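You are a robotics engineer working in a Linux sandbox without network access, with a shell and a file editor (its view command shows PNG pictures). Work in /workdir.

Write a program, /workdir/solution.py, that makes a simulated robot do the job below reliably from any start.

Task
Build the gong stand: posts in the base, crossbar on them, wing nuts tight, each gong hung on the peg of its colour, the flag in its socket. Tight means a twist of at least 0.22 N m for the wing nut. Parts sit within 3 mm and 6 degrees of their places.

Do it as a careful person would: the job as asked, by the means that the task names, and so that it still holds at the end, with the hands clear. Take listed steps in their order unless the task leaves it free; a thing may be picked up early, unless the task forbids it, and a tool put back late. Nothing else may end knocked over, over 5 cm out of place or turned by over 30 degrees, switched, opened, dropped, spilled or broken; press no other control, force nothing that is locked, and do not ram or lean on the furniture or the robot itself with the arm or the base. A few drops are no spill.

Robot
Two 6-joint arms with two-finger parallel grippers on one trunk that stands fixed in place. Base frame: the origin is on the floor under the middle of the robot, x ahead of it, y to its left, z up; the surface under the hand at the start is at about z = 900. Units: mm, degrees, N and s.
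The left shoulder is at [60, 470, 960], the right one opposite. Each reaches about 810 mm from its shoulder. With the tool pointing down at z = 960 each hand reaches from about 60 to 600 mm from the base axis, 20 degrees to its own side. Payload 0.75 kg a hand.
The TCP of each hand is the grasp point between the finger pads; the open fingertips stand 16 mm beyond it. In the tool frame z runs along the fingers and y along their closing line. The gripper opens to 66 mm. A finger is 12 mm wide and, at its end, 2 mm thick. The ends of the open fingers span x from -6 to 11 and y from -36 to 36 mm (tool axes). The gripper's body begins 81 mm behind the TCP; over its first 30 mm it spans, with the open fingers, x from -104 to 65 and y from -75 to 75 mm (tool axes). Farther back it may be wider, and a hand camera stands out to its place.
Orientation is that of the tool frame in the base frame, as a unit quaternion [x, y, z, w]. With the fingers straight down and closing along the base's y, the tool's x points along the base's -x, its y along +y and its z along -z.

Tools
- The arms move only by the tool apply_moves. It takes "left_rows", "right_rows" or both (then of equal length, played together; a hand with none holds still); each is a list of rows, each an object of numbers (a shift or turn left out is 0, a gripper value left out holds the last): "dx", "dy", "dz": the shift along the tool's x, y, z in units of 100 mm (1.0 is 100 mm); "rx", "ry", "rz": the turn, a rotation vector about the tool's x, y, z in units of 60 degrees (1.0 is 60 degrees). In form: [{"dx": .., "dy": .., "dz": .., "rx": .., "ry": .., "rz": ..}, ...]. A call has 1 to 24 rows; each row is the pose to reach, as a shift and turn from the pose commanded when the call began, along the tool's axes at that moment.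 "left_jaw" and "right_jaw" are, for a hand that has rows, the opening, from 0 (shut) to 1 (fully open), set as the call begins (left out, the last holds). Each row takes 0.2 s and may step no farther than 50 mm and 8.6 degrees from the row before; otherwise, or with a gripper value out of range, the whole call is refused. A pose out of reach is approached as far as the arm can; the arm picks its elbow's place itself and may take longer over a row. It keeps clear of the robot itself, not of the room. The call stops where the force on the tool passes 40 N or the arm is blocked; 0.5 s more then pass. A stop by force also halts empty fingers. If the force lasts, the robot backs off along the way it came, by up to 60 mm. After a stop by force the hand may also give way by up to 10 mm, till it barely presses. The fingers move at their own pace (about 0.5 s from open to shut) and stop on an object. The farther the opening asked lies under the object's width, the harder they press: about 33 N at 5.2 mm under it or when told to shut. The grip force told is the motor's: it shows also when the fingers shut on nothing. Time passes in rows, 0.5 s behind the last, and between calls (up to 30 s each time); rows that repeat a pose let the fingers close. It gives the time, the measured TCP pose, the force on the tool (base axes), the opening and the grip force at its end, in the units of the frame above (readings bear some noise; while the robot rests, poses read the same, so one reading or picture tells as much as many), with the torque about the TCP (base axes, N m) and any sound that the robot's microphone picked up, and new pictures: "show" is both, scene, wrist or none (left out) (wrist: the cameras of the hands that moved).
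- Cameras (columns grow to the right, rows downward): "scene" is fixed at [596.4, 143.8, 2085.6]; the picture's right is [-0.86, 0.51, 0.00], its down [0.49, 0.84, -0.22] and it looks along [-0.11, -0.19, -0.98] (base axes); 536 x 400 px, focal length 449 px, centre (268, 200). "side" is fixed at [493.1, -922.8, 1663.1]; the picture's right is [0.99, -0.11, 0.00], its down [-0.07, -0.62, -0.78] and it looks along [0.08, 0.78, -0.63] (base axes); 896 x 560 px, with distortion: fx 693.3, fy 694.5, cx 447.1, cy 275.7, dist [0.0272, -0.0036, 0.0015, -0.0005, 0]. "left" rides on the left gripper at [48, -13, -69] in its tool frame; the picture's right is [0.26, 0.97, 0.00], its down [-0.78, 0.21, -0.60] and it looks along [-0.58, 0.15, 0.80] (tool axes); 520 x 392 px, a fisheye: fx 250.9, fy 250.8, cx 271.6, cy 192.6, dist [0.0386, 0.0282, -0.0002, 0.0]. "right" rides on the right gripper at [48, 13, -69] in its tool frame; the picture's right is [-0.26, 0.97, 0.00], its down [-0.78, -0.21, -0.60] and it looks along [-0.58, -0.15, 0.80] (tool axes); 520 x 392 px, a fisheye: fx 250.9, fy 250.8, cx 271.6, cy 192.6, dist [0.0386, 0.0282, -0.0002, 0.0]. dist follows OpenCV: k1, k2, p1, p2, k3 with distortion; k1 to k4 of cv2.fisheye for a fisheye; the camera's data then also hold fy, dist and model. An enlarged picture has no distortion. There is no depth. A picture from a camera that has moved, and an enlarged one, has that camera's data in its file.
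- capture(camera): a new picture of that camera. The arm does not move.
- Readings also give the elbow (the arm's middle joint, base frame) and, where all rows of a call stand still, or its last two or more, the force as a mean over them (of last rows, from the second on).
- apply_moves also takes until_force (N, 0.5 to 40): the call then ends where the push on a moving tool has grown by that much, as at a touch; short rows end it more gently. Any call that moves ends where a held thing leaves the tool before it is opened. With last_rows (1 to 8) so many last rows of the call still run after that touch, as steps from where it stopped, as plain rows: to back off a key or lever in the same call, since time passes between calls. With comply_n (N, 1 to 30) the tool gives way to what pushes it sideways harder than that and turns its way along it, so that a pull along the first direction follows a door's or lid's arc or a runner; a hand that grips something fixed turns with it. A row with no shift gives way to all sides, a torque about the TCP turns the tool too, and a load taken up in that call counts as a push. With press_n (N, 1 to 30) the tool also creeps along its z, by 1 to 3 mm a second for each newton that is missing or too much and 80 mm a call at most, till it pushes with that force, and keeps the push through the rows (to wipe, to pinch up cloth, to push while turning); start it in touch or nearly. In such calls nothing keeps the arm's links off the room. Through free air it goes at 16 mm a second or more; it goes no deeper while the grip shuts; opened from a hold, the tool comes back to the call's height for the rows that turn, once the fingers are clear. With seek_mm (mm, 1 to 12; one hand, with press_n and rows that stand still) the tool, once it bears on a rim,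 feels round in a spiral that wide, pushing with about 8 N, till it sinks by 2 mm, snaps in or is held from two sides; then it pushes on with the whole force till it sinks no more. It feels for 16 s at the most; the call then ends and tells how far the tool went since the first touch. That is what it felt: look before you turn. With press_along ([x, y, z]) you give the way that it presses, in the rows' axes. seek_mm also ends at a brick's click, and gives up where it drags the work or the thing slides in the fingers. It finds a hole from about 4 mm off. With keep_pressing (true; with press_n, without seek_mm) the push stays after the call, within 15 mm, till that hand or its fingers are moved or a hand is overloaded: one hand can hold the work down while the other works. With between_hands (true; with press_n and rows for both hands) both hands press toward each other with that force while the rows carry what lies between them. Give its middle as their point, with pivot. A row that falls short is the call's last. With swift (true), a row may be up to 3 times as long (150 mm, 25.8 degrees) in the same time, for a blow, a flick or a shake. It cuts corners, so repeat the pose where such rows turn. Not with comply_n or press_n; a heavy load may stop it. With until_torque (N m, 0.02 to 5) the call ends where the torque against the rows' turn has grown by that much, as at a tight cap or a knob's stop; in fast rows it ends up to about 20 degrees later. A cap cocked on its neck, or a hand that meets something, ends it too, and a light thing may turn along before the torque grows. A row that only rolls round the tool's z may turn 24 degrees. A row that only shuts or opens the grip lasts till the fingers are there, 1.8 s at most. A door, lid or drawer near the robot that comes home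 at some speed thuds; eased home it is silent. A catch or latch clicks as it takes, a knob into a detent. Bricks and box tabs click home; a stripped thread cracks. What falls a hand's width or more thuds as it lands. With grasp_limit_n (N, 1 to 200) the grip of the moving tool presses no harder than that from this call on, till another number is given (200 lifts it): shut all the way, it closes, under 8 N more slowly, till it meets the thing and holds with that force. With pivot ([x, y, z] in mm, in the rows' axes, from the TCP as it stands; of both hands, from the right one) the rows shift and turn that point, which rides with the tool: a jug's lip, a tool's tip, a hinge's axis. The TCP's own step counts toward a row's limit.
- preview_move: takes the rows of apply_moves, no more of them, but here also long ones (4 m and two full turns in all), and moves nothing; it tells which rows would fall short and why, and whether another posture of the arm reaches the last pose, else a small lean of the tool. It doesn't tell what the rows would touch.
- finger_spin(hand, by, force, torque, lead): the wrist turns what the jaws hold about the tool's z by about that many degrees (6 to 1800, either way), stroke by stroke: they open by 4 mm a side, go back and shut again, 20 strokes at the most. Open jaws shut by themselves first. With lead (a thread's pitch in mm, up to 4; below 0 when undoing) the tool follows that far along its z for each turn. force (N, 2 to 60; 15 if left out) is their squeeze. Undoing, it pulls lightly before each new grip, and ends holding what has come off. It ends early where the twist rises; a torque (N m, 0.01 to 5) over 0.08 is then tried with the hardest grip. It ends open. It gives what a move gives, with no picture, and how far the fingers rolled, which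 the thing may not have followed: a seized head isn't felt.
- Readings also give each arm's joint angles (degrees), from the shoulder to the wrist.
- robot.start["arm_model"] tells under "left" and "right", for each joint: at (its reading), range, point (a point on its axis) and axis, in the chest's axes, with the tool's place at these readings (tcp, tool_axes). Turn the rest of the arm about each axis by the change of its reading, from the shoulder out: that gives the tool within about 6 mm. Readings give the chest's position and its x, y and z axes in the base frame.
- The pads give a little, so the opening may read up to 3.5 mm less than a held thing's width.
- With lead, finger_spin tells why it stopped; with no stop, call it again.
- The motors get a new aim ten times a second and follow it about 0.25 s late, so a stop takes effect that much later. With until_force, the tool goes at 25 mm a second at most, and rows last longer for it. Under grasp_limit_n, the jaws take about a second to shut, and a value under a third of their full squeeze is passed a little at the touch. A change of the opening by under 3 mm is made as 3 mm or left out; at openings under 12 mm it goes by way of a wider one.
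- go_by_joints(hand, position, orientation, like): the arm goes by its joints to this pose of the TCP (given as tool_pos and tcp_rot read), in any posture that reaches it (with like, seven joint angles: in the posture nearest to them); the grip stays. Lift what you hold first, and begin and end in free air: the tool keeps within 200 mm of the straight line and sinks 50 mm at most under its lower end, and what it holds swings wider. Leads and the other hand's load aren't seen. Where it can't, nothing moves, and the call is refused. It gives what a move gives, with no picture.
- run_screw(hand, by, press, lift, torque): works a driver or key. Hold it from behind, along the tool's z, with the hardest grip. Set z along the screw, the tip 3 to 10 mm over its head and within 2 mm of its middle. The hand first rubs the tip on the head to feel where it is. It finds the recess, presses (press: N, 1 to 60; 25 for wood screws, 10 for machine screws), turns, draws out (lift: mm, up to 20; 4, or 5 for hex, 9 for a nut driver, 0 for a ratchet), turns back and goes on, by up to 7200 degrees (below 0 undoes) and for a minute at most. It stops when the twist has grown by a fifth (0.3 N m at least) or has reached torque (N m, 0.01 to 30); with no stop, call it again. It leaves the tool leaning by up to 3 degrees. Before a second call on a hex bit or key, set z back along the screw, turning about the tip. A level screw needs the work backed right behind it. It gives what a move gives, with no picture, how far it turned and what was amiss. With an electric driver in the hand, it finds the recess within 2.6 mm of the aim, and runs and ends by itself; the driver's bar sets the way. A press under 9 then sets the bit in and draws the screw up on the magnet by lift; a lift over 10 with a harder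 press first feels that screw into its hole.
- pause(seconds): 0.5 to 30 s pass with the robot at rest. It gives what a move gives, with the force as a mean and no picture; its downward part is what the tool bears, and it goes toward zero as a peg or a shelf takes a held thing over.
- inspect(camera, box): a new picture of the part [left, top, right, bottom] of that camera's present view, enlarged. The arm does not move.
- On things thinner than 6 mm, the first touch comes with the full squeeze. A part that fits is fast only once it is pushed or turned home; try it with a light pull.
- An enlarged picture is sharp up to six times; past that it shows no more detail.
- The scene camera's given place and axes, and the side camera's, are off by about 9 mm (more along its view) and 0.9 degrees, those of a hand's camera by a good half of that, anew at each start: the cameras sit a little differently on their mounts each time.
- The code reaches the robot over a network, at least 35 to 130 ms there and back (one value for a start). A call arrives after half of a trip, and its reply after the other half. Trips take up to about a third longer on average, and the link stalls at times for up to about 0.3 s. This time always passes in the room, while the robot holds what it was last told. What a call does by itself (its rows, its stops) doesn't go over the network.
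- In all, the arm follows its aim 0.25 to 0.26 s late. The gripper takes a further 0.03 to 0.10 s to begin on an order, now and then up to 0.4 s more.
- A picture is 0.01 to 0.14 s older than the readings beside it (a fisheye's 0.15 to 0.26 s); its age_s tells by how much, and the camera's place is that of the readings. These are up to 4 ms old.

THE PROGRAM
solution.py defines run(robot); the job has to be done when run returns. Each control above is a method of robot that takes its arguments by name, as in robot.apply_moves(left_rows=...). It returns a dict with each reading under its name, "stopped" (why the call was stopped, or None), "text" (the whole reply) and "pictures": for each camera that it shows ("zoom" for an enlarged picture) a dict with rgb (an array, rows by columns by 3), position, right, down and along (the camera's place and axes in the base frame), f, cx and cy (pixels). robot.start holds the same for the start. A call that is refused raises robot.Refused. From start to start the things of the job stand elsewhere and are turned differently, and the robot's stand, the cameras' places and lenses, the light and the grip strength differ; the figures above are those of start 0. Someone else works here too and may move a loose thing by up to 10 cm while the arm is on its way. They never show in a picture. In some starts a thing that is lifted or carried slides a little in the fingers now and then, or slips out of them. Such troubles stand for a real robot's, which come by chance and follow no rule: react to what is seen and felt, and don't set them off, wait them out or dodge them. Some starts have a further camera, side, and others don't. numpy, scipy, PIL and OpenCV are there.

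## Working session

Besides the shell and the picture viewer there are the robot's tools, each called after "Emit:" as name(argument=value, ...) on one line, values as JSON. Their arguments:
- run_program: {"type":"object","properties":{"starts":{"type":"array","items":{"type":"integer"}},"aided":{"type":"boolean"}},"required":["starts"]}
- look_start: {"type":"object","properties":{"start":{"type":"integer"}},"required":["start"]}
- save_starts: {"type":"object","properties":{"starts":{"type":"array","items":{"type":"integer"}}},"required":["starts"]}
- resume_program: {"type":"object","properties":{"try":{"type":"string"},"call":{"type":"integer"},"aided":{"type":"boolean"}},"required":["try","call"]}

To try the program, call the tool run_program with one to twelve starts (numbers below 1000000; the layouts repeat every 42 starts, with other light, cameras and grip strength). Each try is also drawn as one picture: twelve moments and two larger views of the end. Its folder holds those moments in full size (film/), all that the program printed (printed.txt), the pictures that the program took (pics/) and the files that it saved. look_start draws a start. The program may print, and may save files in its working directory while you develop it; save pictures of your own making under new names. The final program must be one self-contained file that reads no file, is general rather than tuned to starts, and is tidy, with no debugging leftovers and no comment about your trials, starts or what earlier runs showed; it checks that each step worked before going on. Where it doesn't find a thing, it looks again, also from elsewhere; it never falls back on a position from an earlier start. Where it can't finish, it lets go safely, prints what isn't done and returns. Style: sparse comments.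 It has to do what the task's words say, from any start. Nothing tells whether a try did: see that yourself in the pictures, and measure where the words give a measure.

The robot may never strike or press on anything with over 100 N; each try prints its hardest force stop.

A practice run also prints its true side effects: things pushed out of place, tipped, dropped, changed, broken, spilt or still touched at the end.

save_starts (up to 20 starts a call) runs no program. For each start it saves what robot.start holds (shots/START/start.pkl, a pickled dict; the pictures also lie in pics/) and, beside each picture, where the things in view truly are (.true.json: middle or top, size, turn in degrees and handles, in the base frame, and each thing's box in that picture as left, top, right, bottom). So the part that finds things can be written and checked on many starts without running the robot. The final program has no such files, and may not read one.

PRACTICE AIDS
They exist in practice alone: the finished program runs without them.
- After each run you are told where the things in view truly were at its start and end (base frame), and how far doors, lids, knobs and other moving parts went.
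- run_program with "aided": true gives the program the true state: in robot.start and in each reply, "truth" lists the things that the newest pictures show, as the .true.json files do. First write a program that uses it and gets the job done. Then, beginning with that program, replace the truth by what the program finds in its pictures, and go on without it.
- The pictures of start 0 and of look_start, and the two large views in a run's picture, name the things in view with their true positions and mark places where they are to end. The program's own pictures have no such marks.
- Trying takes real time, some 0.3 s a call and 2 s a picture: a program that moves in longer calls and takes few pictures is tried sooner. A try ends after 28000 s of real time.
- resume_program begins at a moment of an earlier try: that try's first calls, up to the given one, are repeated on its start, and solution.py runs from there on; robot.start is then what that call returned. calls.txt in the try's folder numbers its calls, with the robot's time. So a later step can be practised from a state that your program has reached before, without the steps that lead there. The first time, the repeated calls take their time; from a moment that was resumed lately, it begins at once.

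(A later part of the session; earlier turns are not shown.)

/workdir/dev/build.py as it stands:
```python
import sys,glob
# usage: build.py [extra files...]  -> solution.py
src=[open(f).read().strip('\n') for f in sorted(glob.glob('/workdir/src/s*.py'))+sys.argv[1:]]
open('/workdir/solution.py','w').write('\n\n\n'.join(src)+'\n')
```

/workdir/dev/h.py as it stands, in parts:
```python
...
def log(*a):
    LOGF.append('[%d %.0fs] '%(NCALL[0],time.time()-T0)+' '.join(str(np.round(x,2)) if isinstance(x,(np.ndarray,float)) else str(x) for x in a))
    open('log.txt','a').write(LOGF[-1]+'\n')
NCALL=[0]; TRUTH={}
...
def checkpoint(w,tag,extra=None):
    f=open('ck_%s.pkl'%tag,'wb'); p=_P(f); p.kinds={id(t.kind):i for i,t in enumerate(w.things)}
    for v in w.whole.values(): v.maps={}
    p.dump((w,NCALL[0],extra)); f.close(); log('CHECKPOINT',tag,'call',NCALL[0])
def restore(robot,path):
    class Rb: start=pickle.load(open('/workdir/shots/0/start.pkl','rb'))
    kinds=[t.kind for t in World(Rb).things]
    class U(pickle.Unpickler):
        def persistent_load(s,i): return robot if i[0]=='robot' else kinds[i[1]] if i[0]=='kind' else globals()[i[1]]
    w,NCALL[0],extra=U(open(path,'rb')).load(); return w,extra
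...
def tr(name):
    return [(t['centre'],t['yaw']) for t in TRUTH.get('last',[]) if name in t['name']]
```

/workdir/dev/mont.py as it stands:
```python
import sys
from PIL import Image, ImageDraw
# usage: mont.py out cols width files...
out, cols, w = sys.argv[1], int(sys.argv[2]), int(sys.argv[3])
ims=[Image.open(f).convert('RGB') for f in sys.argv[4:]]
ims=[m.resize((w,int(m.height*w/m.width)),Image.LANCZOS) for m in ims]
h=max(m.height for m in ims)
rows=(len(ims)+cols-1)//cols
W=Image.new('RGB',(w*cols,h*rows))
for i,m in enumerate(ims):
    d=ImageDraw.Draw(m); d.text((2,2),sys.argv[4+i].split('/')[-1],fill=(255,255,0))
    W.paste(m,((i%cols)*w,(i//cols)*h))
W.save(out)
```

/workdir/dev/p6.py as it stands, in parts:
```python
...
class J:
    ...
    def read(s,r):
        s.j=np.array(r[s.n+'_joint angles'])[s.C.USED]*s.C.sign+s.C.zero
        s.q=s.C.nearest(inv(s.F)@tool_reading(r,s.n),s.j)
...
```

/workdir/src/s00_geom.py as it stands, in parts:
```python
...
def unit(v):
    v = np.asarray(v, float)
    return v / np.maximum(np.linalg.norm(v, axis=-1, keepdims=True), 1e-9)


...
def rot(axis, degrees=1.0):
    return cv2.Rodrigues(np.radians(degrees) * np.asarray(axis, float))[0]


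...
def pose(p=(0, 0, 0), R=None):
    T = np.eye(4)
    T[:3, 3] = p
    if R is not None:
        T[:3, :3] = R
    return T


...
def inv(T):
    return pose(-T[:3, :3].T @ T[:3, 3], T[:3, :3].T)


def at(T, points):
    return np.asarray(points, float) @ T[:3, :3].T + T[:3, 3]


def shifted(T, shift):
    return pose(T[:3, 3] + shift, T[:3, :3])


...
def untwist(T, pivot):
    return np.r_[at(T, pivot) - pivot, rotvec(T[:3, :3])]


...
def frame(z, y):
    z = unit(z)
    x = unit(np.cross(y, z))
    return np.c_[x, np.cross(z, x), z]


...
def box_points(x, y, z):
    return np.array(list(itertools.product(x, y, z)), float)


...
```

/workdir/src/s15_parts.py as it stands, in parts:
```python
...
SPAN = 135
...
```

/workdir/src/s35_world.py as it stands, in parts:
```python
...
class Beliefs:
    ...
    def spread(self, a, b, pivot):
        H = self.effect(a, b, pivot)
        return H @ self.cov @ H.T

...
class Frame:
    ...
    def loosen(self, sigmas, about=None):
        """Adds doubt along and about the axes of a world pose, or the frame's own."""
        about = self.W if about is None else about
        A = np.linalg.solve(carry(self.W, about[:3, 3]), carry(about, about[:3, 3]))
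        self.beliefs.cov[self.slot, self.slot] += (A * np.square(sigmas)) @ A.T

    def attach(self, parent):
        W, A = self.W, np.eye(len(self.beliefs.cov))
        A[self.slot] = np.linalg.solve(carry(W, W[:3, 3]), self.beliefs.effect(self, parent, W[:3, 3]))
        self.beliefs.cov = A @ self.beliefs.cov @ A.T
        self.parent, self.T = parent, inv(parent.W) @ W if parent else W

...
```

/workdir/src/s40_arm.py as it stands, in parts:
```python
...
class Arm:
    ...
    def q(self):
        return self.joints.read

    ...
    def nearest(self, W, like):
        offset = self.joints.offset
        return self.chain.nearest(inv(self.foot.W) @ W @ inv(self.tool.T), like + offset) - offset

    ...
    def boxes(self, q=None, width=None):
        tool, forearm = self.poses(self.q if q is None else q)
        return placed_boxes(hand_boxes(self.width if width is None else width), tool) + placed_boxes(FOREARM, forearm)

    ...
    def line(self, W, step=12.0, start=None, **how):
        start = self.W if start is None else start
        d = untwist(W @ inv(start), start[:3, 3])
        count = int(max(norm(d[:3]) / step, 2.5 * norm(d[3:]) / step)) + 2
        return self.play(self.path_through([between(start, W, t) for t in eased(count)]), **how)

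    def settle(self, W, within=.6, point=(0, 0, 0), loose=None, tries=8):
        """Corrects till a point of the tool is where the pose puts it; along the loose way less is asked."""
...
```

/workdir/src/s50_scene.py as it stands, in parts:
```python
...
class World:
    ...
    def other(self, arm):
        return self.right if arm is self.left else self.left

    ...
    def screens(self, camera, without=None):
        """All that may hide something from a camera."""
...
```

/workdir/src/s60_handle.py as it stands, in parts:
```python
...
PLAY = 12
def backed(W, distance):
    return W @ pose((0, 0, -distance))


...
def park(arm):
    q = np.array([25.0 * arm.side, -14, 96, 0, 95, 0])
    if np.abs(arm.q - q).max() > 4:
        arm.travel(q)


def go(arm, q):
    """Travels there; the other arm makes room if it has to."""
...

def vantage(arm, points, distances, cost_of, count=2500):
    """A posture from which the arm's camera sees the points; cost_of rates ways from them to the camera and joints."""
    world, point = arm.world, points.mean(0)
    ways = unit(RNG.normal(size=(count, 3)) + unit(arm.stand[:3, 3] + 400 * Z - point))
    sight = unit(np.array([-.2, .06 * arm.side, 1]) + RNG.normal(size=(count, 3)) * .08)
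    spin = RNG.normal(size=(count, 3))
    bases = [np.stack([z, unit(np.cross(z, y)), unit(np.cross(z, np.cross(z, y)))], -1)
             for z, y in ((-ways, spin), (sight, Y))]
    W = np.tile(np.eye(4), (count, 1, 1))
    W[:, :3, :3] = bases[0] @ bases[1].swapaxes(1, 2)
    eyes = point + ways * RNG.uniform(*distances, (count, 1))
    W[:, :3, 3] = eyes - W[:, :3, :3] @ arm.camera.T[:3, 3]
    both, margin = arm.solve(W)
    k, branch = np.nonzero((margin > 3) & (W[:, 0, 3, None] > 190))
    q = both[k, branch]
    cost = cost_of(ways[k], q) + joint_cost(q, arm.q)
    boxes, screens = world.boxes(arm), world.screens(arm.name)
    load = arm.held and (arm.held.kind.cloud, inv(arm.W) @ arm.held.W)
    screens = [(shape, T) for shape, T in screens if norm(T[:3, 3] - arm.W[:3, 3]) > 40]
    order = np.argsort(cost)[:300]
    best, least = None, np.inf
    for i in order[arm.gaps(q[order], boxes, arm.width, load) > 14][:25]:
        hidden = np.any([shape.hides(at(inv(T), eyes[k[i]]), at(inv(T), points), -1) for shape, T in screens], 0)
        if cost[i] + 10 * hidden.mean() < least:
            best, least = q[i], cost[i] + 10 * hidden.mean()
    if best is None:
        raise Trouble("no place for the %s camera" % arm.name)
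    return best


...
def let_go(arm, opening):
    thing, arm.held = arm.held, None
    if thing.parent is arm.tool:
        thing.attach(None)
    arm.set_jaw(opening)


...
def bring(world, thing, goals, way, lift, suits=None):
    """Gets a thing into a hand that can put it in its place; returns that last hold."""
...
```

View /workdir/pics/m.png

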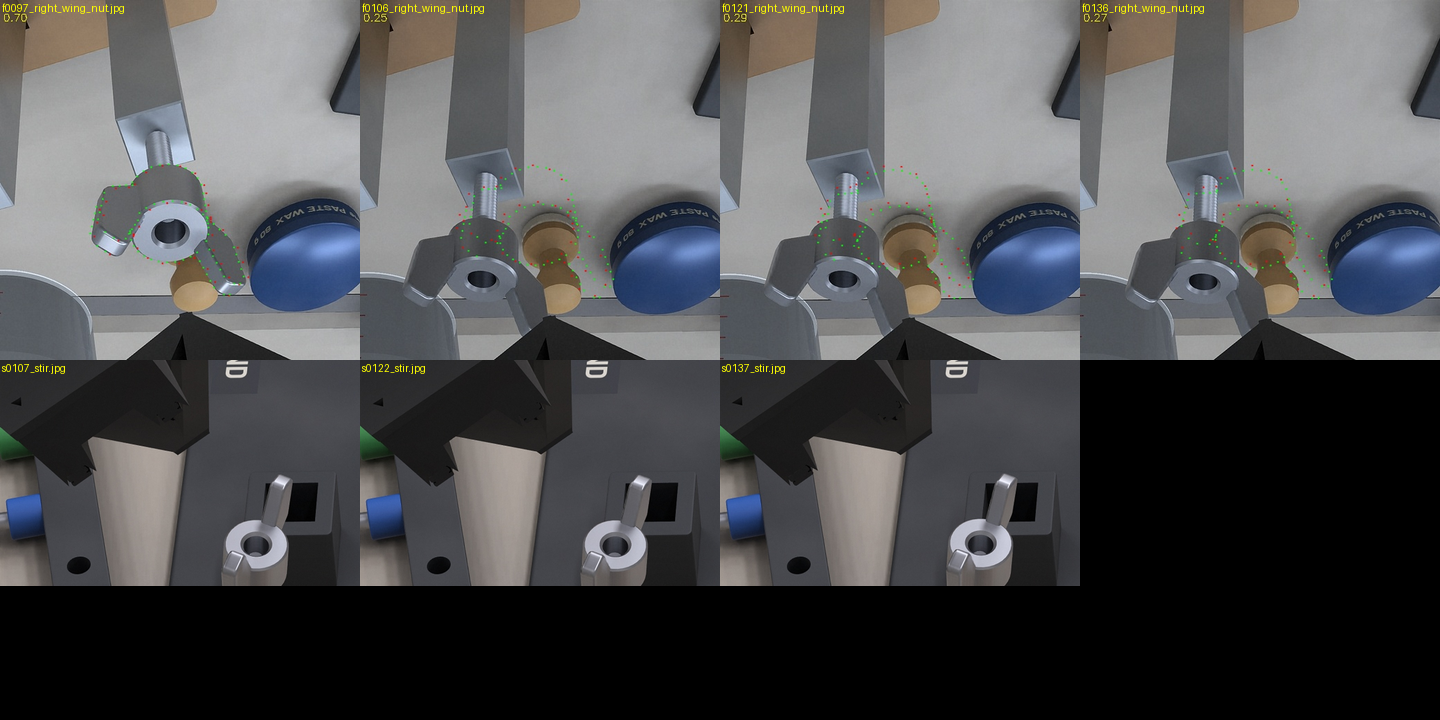

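```bash
cd /workdir
cat > src/s70_join.py <<'EOF'
# ---------------------------------------------------------------- putting a held thing into its seat

class Seat:
    """The place of a held thing on another: it goes in against the way, and its tip meets the rim at the entry."""

    def __init__(self, arm, target, W, way, entry, tip=(0, 0, 0)):
        self.arm, self.thing, self.target, self.entry, self.tip = arm, arm.held, target, entry, np.array(tip, float)
        self.place, self.way = inv(target.W) @ W, target.W[:3, :3].T @ way

    @property
    def out(self):
        return self.target.W[:3, :3] @ self.way

    def tool(self, height, aside=0.0):
        return shifted(self.target.W @ self.place, height * self.out + aside) @ inv(self.thing.W) @ self.arm.W

    def miss(self):
        return at(self.thing.W, self.tip) - at(self.target.W @ self.place, self.tip)

    def height(self):
        return self.miss() @ self.out

    def look(self, camera=None, size=22):
        middle = at(self.target.W @ self.place, self.tip) + self.entry * self.out
        points = np.r_[middle + box_points(*3 * [(-size, size)]), [at(self.thing.W, self.tip)]]
        return self.arm.world.look(camera or self.arm.name, [self.thing, self.target], points, 3)

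    def hover(self, height, within=.5, aside=0.0):
        W = self.tool(height, aside)
        self.arm.line(W, 8)
        self.arm.settle(W, within, at(inv(self.arm.W) @ self.thing.W, self.tip), self.out)
EOF
cd dev; cat > e4.py <<'EOF'
@guarded
def run(robot):
    w,_=restore(robot,'/workdir/runs/012_start0/ck_cal.pkl')
    for post,x in zip(w.posts,(-SPAN,SPAN)):
        goals=[w.base.W@pose((x,0,8),rot(Z,a)) for a in range(0,360,90)]
        h=bring(w,post,goals,45*Z,35*Z); arm=h.arm
        log(arm.name,'width',arm.width,'grip',inv(post.W)@arm.W,'q',h.q)
        s=Seat(arm,w.base,h.W,Z,26)
        go(arm,arm.nearest(s.tool(42),h.q))
        sd=lambda: np.sqrt(np.diag(w.beliefs.spread(post,w.base,post.W[:3,3])))
        s.look(); s.hover(31,1.5); s.look(); log('miss',s.miss(),sd())
        checkpoint(w,'over%d'%x,(h,x))
        for k in range(8):
            s.hover(28); log('hover',s.miss())
            arm.line(s.tool(20),5,touching=True); log('peck',s.miss(),arm.wrench)
            s.look(); log('   seen',s.miss(),sd())
            if s.height()<23: break
        else: return
        for z in (10,0,-4,-8,-14):
            arm.line(s.tool(z),6,touching=True); log(z,s.miss(),arm.wrench)
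        s.look(); log('   seen',s.miss(),sd(),tr('post'))
        arm.line(s.tool(s.height()),touching=True)
        let_go(arm,28); arm.line(backed(arm.W,45))
        post.attach(w.base); post.loosen((.5,.5,1,1,1,1)); w.look(arm.name,[post,w.base]); log(untwist(post.T,0*Z),tr('post'))
    checkpoint(w,'posts')
EOF
python3 build.py h.py e4.py
```

```text
(no output)
```

Emit:
resume_program(try="012_start0", call=56, aided=true)

```text
start 0: the program ran to its end; ended at 272 s after 86 calls; force stops 0; side effects: none; picture: runs/015_start0/film.png
truly, at the start (base frame, mm): gong stand base middle [459.0, -84.0, 917.0], turned -94.0 degrees; square post middle [431.0, -331.0, 974.0], turned -71.0 degrees; square post middle [447.0, -378.0, 974.0], turned -71.0 degrees; white gong middle [376.0, 212.0, 942.0], turned -69.0 degrees; yellow gong middle [467.0, 184.0, 940.0], turned -69.0 degrees; orange gong middle [426.0, 293.0, 938.0], turned -69.0 degrees; red gong middle [355.0, 266.0, 936.0], turned -69.0 degrees; green gong middle [447.0, 238.0, 935.0], turned -69.0 degrees; blue gong middle [396.0, 157.0, 933.0], turned -69.0 degrees; crossbar middle [347.0, -89.0, 914.0], turned -81.0 degrees; wind flag middle [469.0, -441.0, 942.0], turned -71.0 degrees; wing nut middle [362.0, -395.0, 908.0], turned -79.0 degrees; wing nut middle [331.0, -284.0, 908.0], turned 41.0 degrees; slotted gong holder middle [411.0, 225.0, 908.0], turned -69.0 degrees; post holder middle [447.0, -378.0, 912.0], turned -71.0 degrees; wax tin lid middle [575.0, -220.0, 919.0], turned -90.0 degrees
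truly, at the end (base frame, mm): gong stand base middle [460.0, -84.0, 917.0], turned -94.0 degrees; square post middle [470.0, 51.0, 977.0], turned -94.0 degrees; square post middle [450.0, -218.0, 977.0], turned -4.0 degrees; white gong middle [376.0, 212.0, 942.0], turned -69.0 degrees; yellow gong middle [467.0, 184.0, 940.0], turned -69.0 degrees; orange gong middle [426.0, 293.0, 938.0], turned -69.0 degrees; red gong middle [355.0, 266.0, 936.0], turned -69.0 degrees; green gong middle [447.0, 238.0, 935.0], turned -69.0 degrees; blue gong middle [396.0, 157.0, 933.0], turned -69.0 degrees; crossbar middle [347.0, -89.0, 914.0], turned -81.0 degrees; wind flag middle [469.0, -441.0, 942.0], turned -71.0 degrees; wing nut middle [362.0, -395.0, 908.0], turned -79.0 degrees; wing nut middle [331.0, -284.0, 908.0], turned 41.0 degrees; wax tin lid middle [575.0, -220.0, 919.0], turned -90.0 degrees; paste wax tin middle [575.0, -220.0, 910.0], turned -90.0 degrees; post holder middle [446.0, -379.0, 912.0], turned -71.0 degrees
calls 142 real 189
```

```bash
cd /workdir/runs/015_start0; cat log.txt
```

```text
[60 85s]   fit right post q 0.92 sup 72 [-0.9  0.7  0.2 -0.4  1.2 -0.6] sd [2.7 2.7 2.3 3.1 3.1 3.5]
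[66 89s]   fit right post q 0.86 sup 61 [-0.2 -0.1 -0.6 -0.   0.6  0.6] sd [1.5 1.1 1.3 1.  1.2 1.9]
[72 95s]   fit right post q 0.84 sup 65 [-0.5 -0.4  0.3  0.4  1.3  0.9] sd [1.7 1.3 1.5 2.3 2.8 2.4]
[72 96s] right width 15.2 grip [[ 0.01 -1.    0.01 -0.  ]
 [-0.25  0.01  0.97 -6.79]
 [-0.97 -0.01 -0.25 71.27]
 [ 0.    0.    0.    1.  ]] q [ 68.15  67.82  30.61 103.07 -70.55 -89.91]
[77 112s]   fit right post q 0.92 sup 34 [ 0.7 -0.3  0.9 -0.3 -0.6  0.2] sd [1.6 1.1 1.4 1.1 1.5 1.9]
[80 115s]   fit right post q 0.91 sup 32 [-0.1  0.   0.6 -0.1 -0.4 -0. ] sd [1.2 1.  1.1 1.  1.3 1.8]
[80 115s]   fit right base q 0.96 sup 24 [-0.8  0.3 -0.7 -0.2 -0.1 -0. ] sd [1.4 1.4 1.4 1.  1.  1. ]
[80 115s] miss [ 0.43 -0.24 29.05] [0.98 0.35 0.41 0.27 0.64 1.16]
[80 115s] CHECKPOINT over-135 call 80
[89 124s] hover [ 0.76 -0.12 28.19]
[90 125s] peck [ 0.71  0.13 26.4 ] [-1.3   0.4   2.4  -0.1   0.14 -0.07]
[91 126s]   fit right post q 0.92 sup 31 [-0.3  0.   0.3 -0.2 -0.4 -0.1] sd [1.2 1.  1.1 1.  1.2 1.7]
[91 126s]   fit right base q 0.97 sup 30 [-1.   0.1  0.4 -0.2 -0.2 -0.1] sd [1.3 1.1 1.1 1.  1.  1. ]
[91 126s]    seen [ 1.05  0.19 26.35] [0.84 0.32 0.33 0.26 0.58 1.13]
[94 129s] hover [-0.11 -0.16 26.92]
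[95 130s] peck [-0.03  0.22 22.52] [ 1.   -0.1   0.7  -0.03  0.03 -0.03]
[96 131s]   fit right post q 0.92 sup 24 [-0.2  0.  -0.1 -0.2 -0.5 -0.2] sd [1.1 1.  1.1 1.  1.2 1.7]
[96 131s]   fit right base q 0.82 sup 36 [-0.8  0.2 -0.7 -0.1 -0.2 -0.1] sd [1.2 1.1 1.1 1.  1.  1. ]
[96 131s]    seen [ 0.49  0.03 23.27] [0.74 0.29 0.3  0.25 0.54 1.11]
[99 134s] hover [ 0.04 -0.05 27.11]
[100 135s] peck [-0.1  -0.51 23.37] [ 0.7   1.8   0.9   0.05  0.01 -0.02]
[101 136s]   fit right post q 0.91 sup 24 [-0.2  0.1 -0.  -0.2 -0.4 -0.2] sd [1.1 1.  1.1 1.  1.2 1.7]
[101 136s]   fit right base q 0.81 sup 43 [-0.4  0.1  0.8 -0.1 -0.1 -0.1] sd [1.2 1.1 1.1 1.  1.  1. ]
[101 136s]    seen [-0.16 -0.49 22.8 ] [0.69 0.28 0.28 0.25 0.51 1.1 ]
[102 137s] 10 [-0.18 -0.04 12.49] [ 0.6   1.1  -1.   -0.05  0.01 -0.03]
[103 139s] 0 [ 0.19 -0.1   4.5 ] [ 0.6   0.9   0.3  -0.03  0.05 -0.04]
[104 140s] -4 [0.41 0.16 1.12] [ 0.1   0.3   1.   -0.01  0.01 -0.02]
[105 141s] -8 [0.61 0.35 1.19] [-1.1  -0.5   3.1  -0.06  0.1  -0.03]
[106 143s] -14 [1.33 0.78 1.17] [-2.5  -2.5   5.4  -0.18  0.17  0.09]
[107 144s]   fit right post q 0.90 sup 22 [-0.5  0.  -0.  -0.4 -0.1 -0.2] sd [1.1 1.  1.1 1.  1.2 1.7]
[107 144s]   fit right base q 0.87 sup 74 [ 0.6  0.2 -0.1  0.  -0.4 -0.3] sd [1.2 1.1 1.1 1.  1.  1. ]
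[107 144s]    seen [0.89 0.5  1.22] [0.67 0.28 0.24 0.22 0.5  1.08] [([468.0, 51.0, 977.0], -94.0), ([447.0, -378.0, 974.0], -71.0)]
[111 149s]   fit right post q 0.83 sup 55 [ 0.  -0.6 -3.1  0.   0.8 -0.5] sd [2.4 2.4 1.7 1.6 1.7 2. ]
[111 149s]   fit right base q 0.84 sup 99 [-0.2 -0.6 -0.   0.  -0.1 -0. ] sd [1.2 1.1 1.1 1.  1.  1. ]
[111 149s] [-135.16    0.46    8.79   -0.76    0.34   -0.08] [([470.0, 51.0, 977.0], -95.0), ([447.0, -378.0, 974.0], -71.0)]
[116 158s]   fit right post q 0.84 sup 102 [-0.3 -1.  -0.3  0.4  0.5 -0.2] sd [2.7 2.7 2.2 3.1 3.1 3.5]
[119 160s]   fit right post q 0.84 sup 101 [-0.  -0.   1.1  0.1  0.1 -0.3] sd [1.1 1.1 1.2 1.1 1.1 1.7]
[123 165s]   fit right post q 0.84 sup 92 [-0.2  0.   0.8 -0.2  0.1 -0.5] sd [1.8 2.2 1.4 2.8 2.3 2.3]
[123 166s] right width 15.2 grip [[ 0.7   0.01  0.71 -9.58]
 [ 0.   -1.    0.01  0.07]
 [ 0.71 -0.   -0.7  68.16]
 [ 0.    0.    0.    1.  ]] q [ 47.23  16.92  99.89 -51.99  45.48 -99.68]
[125 170s]   fit right post q 0.77 sup 29 [ 0.2  0.   1.1  0.1 -0.2  0.4] sd [1.1 1.  1.  1.1 1.1 1.7]
[125 170s]   fit right base q 0.93 sup 19 [ 0.8 -0.9  0.1 -0.1 -0.   0.2] sd [1.2 1.2 1.2 1.  1.  1. ]
[127 172s]   fit right post q 0.76 sup 31 [ 0.1  0.1  1.   0.2 -0.4  0.1] sd [1.  1.  1.  1.  1.1 1.2]
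[127 172s]   fit right base q 0.91 sup 22 [-0.   1.4  0.3  0.  -0.   0.1] sd [1.  1.1 1.2 1.  1.  1. ]
[127 172s] miss [ 0.28 -2.03 30.37] [0.43 0.36 0.53 0.26 0.33 0.54]
[127 172s] CHECKPOINT over135 call 127
[130 175s] hover [ 0.31 -0.17 27.87]
[131 177s] peck [-0.14 -0.38 19.99] [ 0.3  -0.4  -1.2   0.   -0.05  0.  ]
[132 177s]   fit right post q 0.78 sup 34 [-0.1  0.   1.2  0.1 -0.3 -0.4] sd [1.  1.  1.  1.  1.  1.2]
[132 178s]   fit right base q 0.85 sup 13 [ 0.4 -0.2  0.   0.  -0.1 -0.8] sd [1.1 1.1 1.2 1.  1.  1. ]
[132 178s]    seen [-0.38 -0.16 19.99] [0.4  0.35 0.52 0.26 0.3  0.51]
[133 179s] 10 [-0.23  0.36 10.3 ] [-0.1   0.3   1.3   0.   -0.03  0.01]
[134 180s] 0 [-0.4  -0.41  1.01] [ 0.1   0.3   0.3  -0.04  0.02 -0.01]
[135 181s] -4 [ 0.54 -0.34  0.54] [-2.5  -0.1   4.3  -0.11  0.16 -0.04]
[136 182s] -8 [1.54 0.09 0.28] [-5.1  -2.    8.5  -0.12  0.17 -0.04]
[137 184s] -14 [3.8  0.45 0.19] [-7.6  -3.2  13.6  -0.17  0.07 -0.04]
[138 185s]   fit right post q 0.82 sup 35 [ 0.3 -0.1  0.5 -0.   1.6 -0.3] sd [1.  1.  1.  1.  1.  1.2]
[138 185s]   fit right base q 0.63 sup 15 [ 1.5  0.5  0.6 -0.7  0.3  0.2] sd [1.1 1.1 1.2 1.  1.  1. ]
[138 185s]    seen [0.77 0.1  0.19] [1.08 0.8  1.12 0.47 0.67 1.18] [([470.0, 51.0, 977.0], -94.0), ([450.0, -218.0, 977.0], -5.0)]
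[142 189s]   fit right post q 0.78 sup 84 [ 0.8 -0.8 -1.   0.2  1.2 -0.4] sd [2.5 2.5 2.  1.7 1.8 2.1]
[142 189s]   fit right base q 0.80 sup 141 [-1.  -0.3  0.9 -0.3  0.4  0.2] sd [1.3 1.1 1.4 1.  1.  1. ]
[142 189s] [135.09  -0.22   7.56  -0.24   0.39  89.89] [([470.0, 51.0, 977.0], -94.0), ([450.0, -218.0, 977.0], -4.0), ([446.0, -379.0, 912.0], -71.0)]
[142 189s] CHECKPOINT posts call 142
```

```bash
cd /workdir/runs/015_start0; python3 ../../dev/mont.py /workdir/pics/m.png 4 400 f0066*post.jpg f0072*post.jpg f0080*post.jpg f0091*base.jpg f0119*post.jpg f0127*post.jpg f0127*base.jpg f0142*post.jpg
```

```text
(no output)
```

View /workdir/pics/m.png

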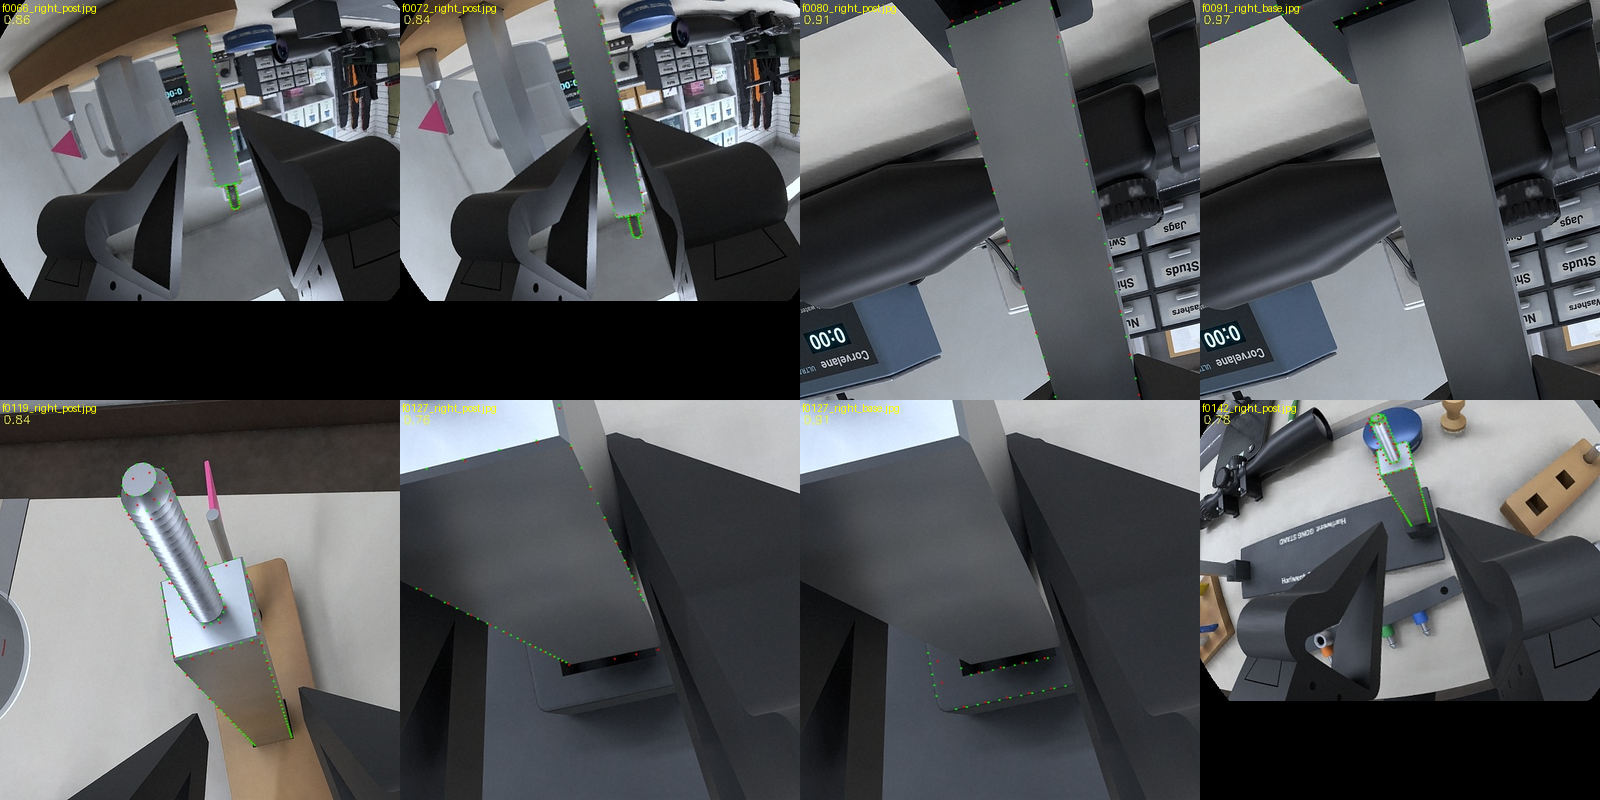

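```bash
cd /workdir; python3 - <<'EOF'
import re
p='src/s60_handle.py'; s=open(p).read()
s=s.replace('def vantage(arm, points, distances, cost_of, count=2500):','def vantage(arm, points, distances, cost_of, keep_off=(), count=4000):')
s=s.replace('boxes, screens = world.boxes(arm), world.screens(arm.name)','boxes, screens = world.boxes(arm) + list(keep_off), world.screens(arm.name)')
open(p,'w').write(s)
EOF
cat > src/s70_join.py <<'EOF'
# ---------------------------------------------------------------- putting a held thing into its seat

class Seat:
    """The place of a held thing on another: it goes in against the way, and its tip meets the rim at the entry."""

    def __init__(self, arm, target, W, way, entry, tip=(0, 0, 0)):
        self.arm, self.thing, self.target, self.entry, self.tip = arm, arm.held, target, entry, np.array(tip, float)
        self.place, self.way = inv(target.W) @ W, target.W[:3, :3].T @ way
        self.world, self.eyes = arm.world, [arm.name]

    @property
    def out(self):
        return self.target.W[:3, :3] @ self.way

    @property
    def mouth(self):
        return at(self.target.W @ self.place, self.tip) + self.entry * self.out

    def tool(self, height, aside=0.0):
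        return shifted(self.target.W @ self.place, height * self.out + aside) @ inv(self.thing.W) @ self.arm.W

    def miss(self):
        return at(self.thing.W, self.tip) - at(self.target.W @ self.place, self.tip)

    def height(self):
        return self.miss() @ self.out

    def watch(self):
        """Brings the other hand's camera to a side from which it adds the most."""
        arm, helper = self.arm, self.world.other(self.arm)
        own = unit(arm.camera.W[:3, 3] - self.mouth)
        later = [self.tool(self.entry), self.tool(0), backed(self.tool(0), 50)]
        keep_off = [b for W in later for b in arm.boxes(arm.nearest(W, arm.q), arm.width + PLAY)]
        points = self.mouth + box_points(*3 * [(-12, 0, 12)])

        def cost_of(ways, _):
            return 8 * (ways @ own) ** 2 + 12 * (ways @ self.out - .3) ** 2

        self.eyes = [arm.name]
        try:
            go(helper, vantage(helper, points, (150, 340), cost_of, keep_off))
            self.eyes.append(helper.name)
        except Trouble:
            park(helper)
            self.eyes.append("scene")

    def look(self, size=24):
        points = np.r_[self.mouth + box_points(*3 * [(-size, size)]), [at(self.thing.W, self.tip)]]
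        return [self.world.look(eye, [self.target, self.thing], points, 3) for eye in self.eyes]

    def hover(self, height, within=.5, aside=0.0):
        W = self.tool(height, aside)
        self.arm.line(W, 8)
        self.arm.settle(W, within, at(inv(self.arm.W) @ self.thing.W, self.tip), self.out)
EOF
cd dev; cat >> h.py <<'EOF'
_send=Arm.send
def _send2(self,aims,jaw=None,**how):
    r=_send(self,aims,jaw,**how)
    open('moves.txt','a').write(' '.join(map(str,[NCALL[0],self.side,*self.aim.round(3),*self.q.round(3),*self.wrench,*self.way.round(2),*self.bias.round(3),self.width]))+'\n')
    return r
Arm.send=_send2
EOF
cat > e5.py <<'EOF'
@guarded
def run(robot):
    w,_=restore(robot,'/workdir/runs/015_start0/ck_posts.pkl')
    bar=w.bar; lp,rp=w.posts
    goal=w.base.W@pose((0,0,120))
    h=bring(w,bar,[goal],32*Z,30*Z); arm=h.arm
    log(arm.name,'width',arm.width,'grip',inv(bar.W)@arm.W,'q',h.q)
    def bar_goal():
        a,b=at(lp.W,112*Z),at(rp.W,112*Z); x=unit(b-a); return pose((a+b)/2,frame(np.cross(x,np.cross(Z,x)),np.cross(Z,x)))
    s=Seat(arm,lp,bar_goal(),Z,26,(-SPAN,0,0))
    go(arm,arm.nearest(s.tool(42),h.q))
    sd=lambda s: np.sqrt(np.diag(w.beliefs.spread(bar,s.target,s.mouth)))
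    w.look(arm.name,[bar,lp,rp,w.base])
    w.look('scene',[bar])
    s.watch(); s.look()
    s2=Seat(arm,rp,bar_goal(),Z,26,(SPAN,0,0)); s2.eyes=[arm.name,'scene']; s2.look()
    log('miss',s.miss(),sd(s),s2.miss(),sd(s2))
    checkpoint(w,'over',h)
    for z in (30,28):
        s.place=inv(lp.W)@bar_goal(); s.hover(z); s.look(); s2.look(); log('miss',s.miss(),sd(s),s2.miss(),sd(s2))
    for z in (22,16,8,0,-5,-10):
        s.place=inv(lp.W)@bar_goal()
        arm.line(s.tool(z),5,touching=True); log(z,s.miss(),s2.miss(),arm.wrench)
        if z in(22,16,0):
            bar.loosen((.3,.3,.3,1,2,.3)); s.look(); s2.look(); log('   seen',s.miss(),s2.miss())
            if z==16 and max(s.height(),s2.height())>24: return
    arm.line(s.tool(s.height()),touching=True)
    let_go(arm,30); arm.line(backed(arm.W,45))
    bar.attach(w.base); bar.loosen((.5,.5,1,1,1,1)); w.look(arm.name,[bar,w.base]); log(untwist(bar.T,0*Z),tr('post'),tr('crossbar'))
    checkpoint(w,'bar')
EOF
python3 build.py h.py e5.py
```

```text
(no output)
```

Emit:
resume_program(try="015_start0", call=142, aided=true)

```text
start 0: the program ran to its end; ended at 335 s after 59 calls; force stops 0; side effects: none; picture: runs/016_start0/film.png
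truly, at the start (base frame, mm): gong stand base middle [459.0, -84.0, 917.0], turned -94.0 degrees; square post middle [431.0, -331.0, 974.0], turned -71.0 degrees; square post middle [447.0, -378.0, 974.0], turned -71.0 degrees; white gong middle [376.0, 212.0, 942.0], turned -69.0 degrees; yellow gong middle [467.0, 184.0, 940.0], turned -69.0 degrees; orange gong middle [426.0, 293.0, 938.0], turned -69.0 degrees; red gong middle [355.0, 266.0, 936.0], turned -69.0 degrees; green gong middle [447.0, 238.0, 935.0], turned -69.0 degrees; blue gong middle [396.0, 157.0, 933.0], turned -69.0 degrees; crossbar middle [347.0, -89.0, 914.0], turned -81.0 degrees; wind flag middle [469.0, -441.0, 942.0], turned -71.0 degrees; wing nut middle [362.0, -395.0, 908.0], turned -79.0 degrees; wing nut middle [331.0, -284.0, 908.0], turned 41.0 degrees; slotted gong holder middle [411.0, 225.0, 908.0], turned -69.0 degrees; post holder middle [447.0, -378.0, 912.0], turned -71.0 degrees; wax tin lid middle [575.0, -220.0, 919.0], turned -90.0 degrees
truly, at the end (base frame, mm): gong stand base middle [460.0, -84.0, 917.0], turned -94.0 degrees; square post middle [470.0, 51.0, 977.0], turned -94.0 degrees; square post middle [450.0, -218.0, 977.0], turned -6.0 degrees; white gong middle [376.0, 212.0, 942.0], turned -69.0 degrees; yellow gong middle [467.0, 184.0, 940.0], turned -69.0 degrees; orange gong middle [426.0, 293.0, 938.0], turned -69.0 degrees; red gong middle [355.0, 266.0, 936.0], turned -69.0 degrees; green gong middle [447.0, 238.0, 935.0], turned -69.0 degrees; blue gong middle [396.0, 157.0, 933.0], turned -69.0 degrees; crossbar middle [447.0, -83.0, 1034.0], turned -94.0 degrees; wind flag middle [469.0, -441.0, 942.0], turned -71.0 degrees; wing nut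 middle [362.0, -395.0, 908.0], turned -79.0 degrees; wing nut middle [331.0, -284.0, 908.0], turned 41.0 degrees; wax tin lid middle [575.0, -220.0, 919.0], turned -90.0 degrees; paste wax tin middle [575.0, -220.0, 910.0], turned -90.0 degrees; felt wax dauber middle [565.0, -295.0, 927.0], turned -90.0 degrees
calls 201 real 174
```

```bash
cd /workdir/runs/016_start0; cat log.txt
```

```text
[146 109s]   fit right crossbar q 0.72 sup 285 [ 0.4  0.1 -0.3  0.2 -0.8 -0.3] sd [2.1 2.1 2.1 3.  3.  3. ]
[148 111s]   fit right crossbar q 0.73 sup 259 [-0.7  0.5  0.   0.1  0.1  0.2] sd [1.  1.1 1.1 1.  1.  1. ]
[156 118s]   fit right crossbar q 0.69 sup 184 [-0.2 -0.1  0.2  0.3 -0.3  0.1] sd [1.3 1.4 1.6 2.8 2.3 2.2]
[156 118s] right width 17.6 grip [[ 0.87 -0.   -0.5   9.51]
 [-0.01 -1.   -0.    0.12]
 [-0.5   0.01 -0.87 20.36]
 [ 0.    0.    0.    1.  ]] q [ 35.05  36.88  51.48  23.8   74.39 -57.12]
[158 124s]   fit right crossbar q 0.64 sup 173 [-0.  -0.1  0.2  0.   0.4  0. ] sd [1.  1.  1.  1.  1.3 1. ]
[158 124s]   fit right base q 0.97 sup 23 [ 0.   0.4  0.4  0.2 -0.1  0.2] sd [1.4 1.3 1.2 1.  1.  1. ]
[159 125s]   fit scene crossbar q 0.74 sup 149 [-0.3  0.6 -0.3 -0.  -0.1  0.2] sd [1.4 1.3 1.6 1.  1.2 1. ]
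[162 132s]   fit right crossbar q 0.70 sup 128 [ 0.2 -0.6  0.  -0.2  0.  -0. ] sd [1.  1.  1.  1.  1.1 1. ]
[163 133s]   fit left post q 0.83 sup 77 [-2.9  1.  -1.3 -0.8 -1.6  0.2] sd [2.1 1.6 1.7 1.1 1.4 1.9]
[163 134s]   fit left crossbar q 0.76 sup 105 [-0.8 -0.   1.1  0.1 -0.6  0.7] sd [1.4 1.2 1.4 1.  1.1 1. ]
[164 135s] miss [ 1.7  -1.31 37.02] [0.86 0.31 0.34 0.26 0.54 1.03] [-0.66 -0.89 38.12] [1.11 0.45 1.14 0.37 0.76 1.25]
[164 135s] CHECKPOINT over call 164
[174 144s]   fit right crossbar q 0.71 sup 123 [-0.  -0.7  0.1 -0.1 -0.2  0. ] sd [1.  1.  1.  1.  1.1 1. ]
[175 145s]   fit left post q 0.83 sup 78 [ 1.   0.2  0.1 -0.   1.1  0. ] sd [1.4 1.1 1.1 1.1 1.2 1.6]
[175 145s]   fit left crossbar q 0.78 sup 111 [-0.3  0.1 -0.4  0.  -0.4  0.5] sd [1.3 1.1 1.2 1.  1.1 1. ]
[176 146s] miss [-0.37  0.3  30.64] [0.86 0.31 0.35 0.25 0.5  0.9 ] [-0.52  0.32 30.06] [1.16 0.47 1.17 0.37 0.74 1.26]
[180 150s]   fit right crossbar q 0.70 sup 117 [-0.1 -1.   0.2 -0.2 -0.2  0. ] sd [1. 1. 1. 1. 1. 1.]
[181 152s]   fit left post q 0.86 sup 70 [-0.2  0.4  0.1 -0.4 -0.8 -0.1] sd [1.3 1.1 1.1 1.  1.2 1.5]
[181 152s]   fit left crossbar q 0.76 sup 109 [-0.2  0.2  0.7  0.2 -0.5  0.6] sd [1.3 1.1 1.1 1.  1.1 1. ]
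[182 153s] miss [-0.07 -0.08 28.61] [0.83 0.29 0.35 0.24 0.46 0.81] [-0.28 -0.04 28.85] [1.17 0.47 1.17 0.37 0.74 1.26]
[183 154s] 22 [ 0.97  0.01 21.48] [ 0.64  0.05 21.37] [ 3.8   2.7  -2.   -0.06  0.02  0.01]
[184 155s]   fit right crossbar q 0.68 sup 106 [-0.1 -1.   0.2 -0.2 -0.2  0. ] sd [1.2 1.3 2.9 2.6 1.6 1.1]
[185 156s]   fit left post q 0.88 sup 60 [-0.1  0.2  0.4  0.1  1.4  0.1] sd [1.3 1.  1.1 1.  1.1 1.4]
[185 156s]   fit left crossbar q 0.77 sup 116 [-0.3  0.3  0.3  0.2 -0.3  0.5] sd [1.3 1.1 1.1 1.  1.2 1.1]
[186 157s]    seen [ 0.85  0.13 21.54] [ 0.76  0.15 21.44]
[187 159s] 16 [ 0.44  0.85 15.87] [ 0.52  0.86 15.12] [ 2.8   2.4  -2.2  -0.09 -0.02  0.01]
[188 160s]   fit right crossbar q 0.68 sup 103 [-0.   0.3 -0.1 -0.   0.2  0.2] sd [1.2 1.3 2.9 2.6 1.7 1.1]
[189 161s]   fit left post q 0.87 sup 54 [-0.2 -0.3  0.5  0.   1.4 -0.1] sd [1.3 1.  1.1 1.  1.1 1.3]
[189 161s]   fit left crossbar q 0.78 sup 121 [ 1.3 -0.8 -0.4  0.2 -0.5  0.2] sd [1.3 1.1 1.2 1.  1.3 1.1]
[190 162s]    seen [ 0.15  0.66 15.88] [ 0.87  0.64 15.15]
[191 163s] 8 [0.67 0.37 7.76] [0.53 0.4  7.41] [ 3.3   3.3  -1.6  -0.04  0.03  0.03]
[192 164s] 0 [0.47 0.49 0.7 ] [1.14 0.46 0.05] [ 3.9   2.2   0.5  -0.21  0.03  0.02]
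[193 165s]   fit right post q 0.82 sup 19 [ 0.  -0.3 -2.2 -0.1  0.1 -0. ] sd [1.4 1.1 1.2 1.  1.1 1.3]
[193 165s]   fit right crossbar q 0.53 sup 66 [-0.4 -1.9  2.2  1.2 -0.2 -0.1] sd [1.2 1.4 2.9 2.6 1.7 1.1]
[194 167s]   fit left post q 0.82 sup 44 [-0.6  0.2 -0.3 -0.1  0.2 -0.5] sd [1.2 1.  1.1 1.  1.1 1.3]
[194 167s]   fit left crossbar q 0.75 sup 96 [-0.5  0.1 -1.2 -0.1  0.2 -0. ] sd [1.5 1.2 5.  2.7 1.7 1.1]
[195 168s]    seen [0.01 0.75 0.7 ] [1.21 0.65 1.53]
[196 169s] -5 [0.76 0.98 2.6 ] [ 0.94  0.98 -0.26] [ 3.7   1.4   2.4  -0.24  0.03  0.07]
[197 170s] -10 [1.11 2.61 4.88] [ 1.79  2.65 -2.21] [ 0.6  -0.6   9.3  -0.11  0.12  0.08]
[201 174s]   fit right crossbar q 0.71 sup 267 [-0.1  0.2 -1.5  0.3 -0.4  0.5] sd [1.4 1.3 1.7 1.6 1.7 1.6]
[201 174s]   fit right base q 0.91 sup 39 [ 0.4  1.   1.1  0.4 -0.1  0.2] sd [1.4 1.3 1.2 1.  1.  1. ]
[201 174s] [  1.26   0.43 121.38   0.36   0.2    0.33] [([470.0, 51.0, 977.0], -94.0), ([450.0, -218.0, 977.0], -6.0)] [([447.0, -83.0, 1034.0], -94.0)]
[201 174s] CHECKPOINT bar call 201
```

```bash
cd /workdir/dev; cat > e6.py <<'EOF'
@guarded
def run(robot):
    w,_=restore(robot,'/workdir/runs/016_start0/ck_bar.pkl')
    bar=w.bar; lp,rp=w.posts
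    for nut,post in ((w.nuts[1],rp),(w.nuts[0],lp)):
        goals=[post.W@pose((0,0,132),rot(Z,a)) for a in range(0,360,15)]
        h=bring(w,nut,goals,20*Z,30*Z); arm=h.arm
        log(arm.name,'width',arm.width,'grip',inv(nut.W)@arm.W,'q',h.q)
        s=Seat(arm,post,h.W,Z,6)
        go(arm,arm.nearest(s.tool(22),h.q))
        sd=lambda: np.sqrt(np.diag(w.beliefs.spread(nut,post,s.mouth)))
        s.watch(); s.look(); s.hover(10,1.5); s.look(); log('miss',s.miss(),sd())
        for k in range(8):
            s.hover(8); log('hover',s.miss())
            arm.line(s.tool(-2),5,touching=True); log('peck',s.miss(),arm.wrench)
            s.look(); log('   seen',s.miss(),sd())
            if s.height()<2: break
        else: return
        let_go(arm,48); arm.line(backed(arm.W,40))
        nut.attach(post); nut.loosen((.3,.3,1,1,1,3)); s.look(); log(untwist(nut.T,0*Z),tr('nut'))
    checkpoint(w,'nuts')
EOF
python3 build.py h.py e6.py
```

```text
(no output)
```

Emit:
resume_program(try="016_start0", call=201, aided=true)

```text
start 0: the program ran to its end; ended at 458 s after 75 calls; force stops 0; side effects: none; picture: runs/017_start0/film.png
truly, at the start (base frame, mm): gong stand base middle [459.0, -84.0, 917.0], turned -94.0 degrees; square post middle [431.0, -331.0, 974.0], turned -71.0 degrees; square post middle [447.0, -378.0, 974.0], turned -71.0 degrees; white gong middle [376.0, 212.0, 942.0], turned -69.0 degrees; yellow gong middle [467.0, 184.0, 940.0], turned -69.0 degrees; orange gong middle [426.0, 293.0, 938.0], turned -69.0 degrees; red gong middle [355.0, 266.0, 936.0], turned -69.0 degrees; green gong middle [447.0, 238.0, 935.0], turned -69.0 degrees; blue gong middle [396.0, 157.0, 933.0], turned -69.0 degrees; crossbar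 middle [347.0, -89.0, 914.0], turned -81.0 degrees; wind flag middle [469.0, -441.0, 942.0], turned -71.0 degrees; wing nut middle [362.0, -395.0, 908.0], turned -79.0 degrees; wing nut middle [331.0, -284.0, 908.0], turned 41.0 degrees; slotted gong holder middle [411.0, 225.0, 908.0], turned -69.0 degrees; post holder middle [447.0, -378.0, 912.0], turned -71.0 degrees; wax tin lid middle [575.0, -220.0, 919.0], turned -90.0 degrees
truly, at the end (base frame, mm): gong stand base middle [460.0, -84.0, 917.0], turned -94.0 degrees; square post middle [470.0, 51.0, 977.0], turned -94.0 degrees; square post middle [450.0, -218.0, 977.0], turned -5.0 degrees; white gong middle [376.0, 212.0, 942.0], turned -69.0 degrees; yellow gong middle [467.0, 184.0, 940.0], turned -69.0 degrees; orange gong middle [426.0, 293.0, 938.0], turned -69.0 degrees; red gong middle [355.0, 266.0, 936.0], turned -69.0 degrees; green gong middle [447.0, 238.0, 935.0], turned -69.0 degrees; blue gong middle [396.0, 157.0, 933.0], turned -69.0 degrees; crossbar middle [447.0, -83.0, 1034.0], turned -94.0 degrees; wind flag middle [469.0, -441.0, 942.0], turned -71.0 degrees; wing nut middle [470.0, 51.0, 1051.0], turned 86.0 degrees; wing nut middle [450.0, -218.0, 1051.0], turned 175.0 degrees; slotted gong holder middle [411.0, 225.0, 908.0], turned -69.0 degrees; rifle scope middle [625.0, 42.0, 929.0], turned -88.0 degrees; steel parts tray middle [600.0, 330.0, 909.0], turned -94.0 degrees
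truly, parts that move: kitchen scale tare button slides from 0 (shut) to 2 (open) mm: -0 at the start, -0 to -0 on the way, -0 at the end
calls 276 real 172
```

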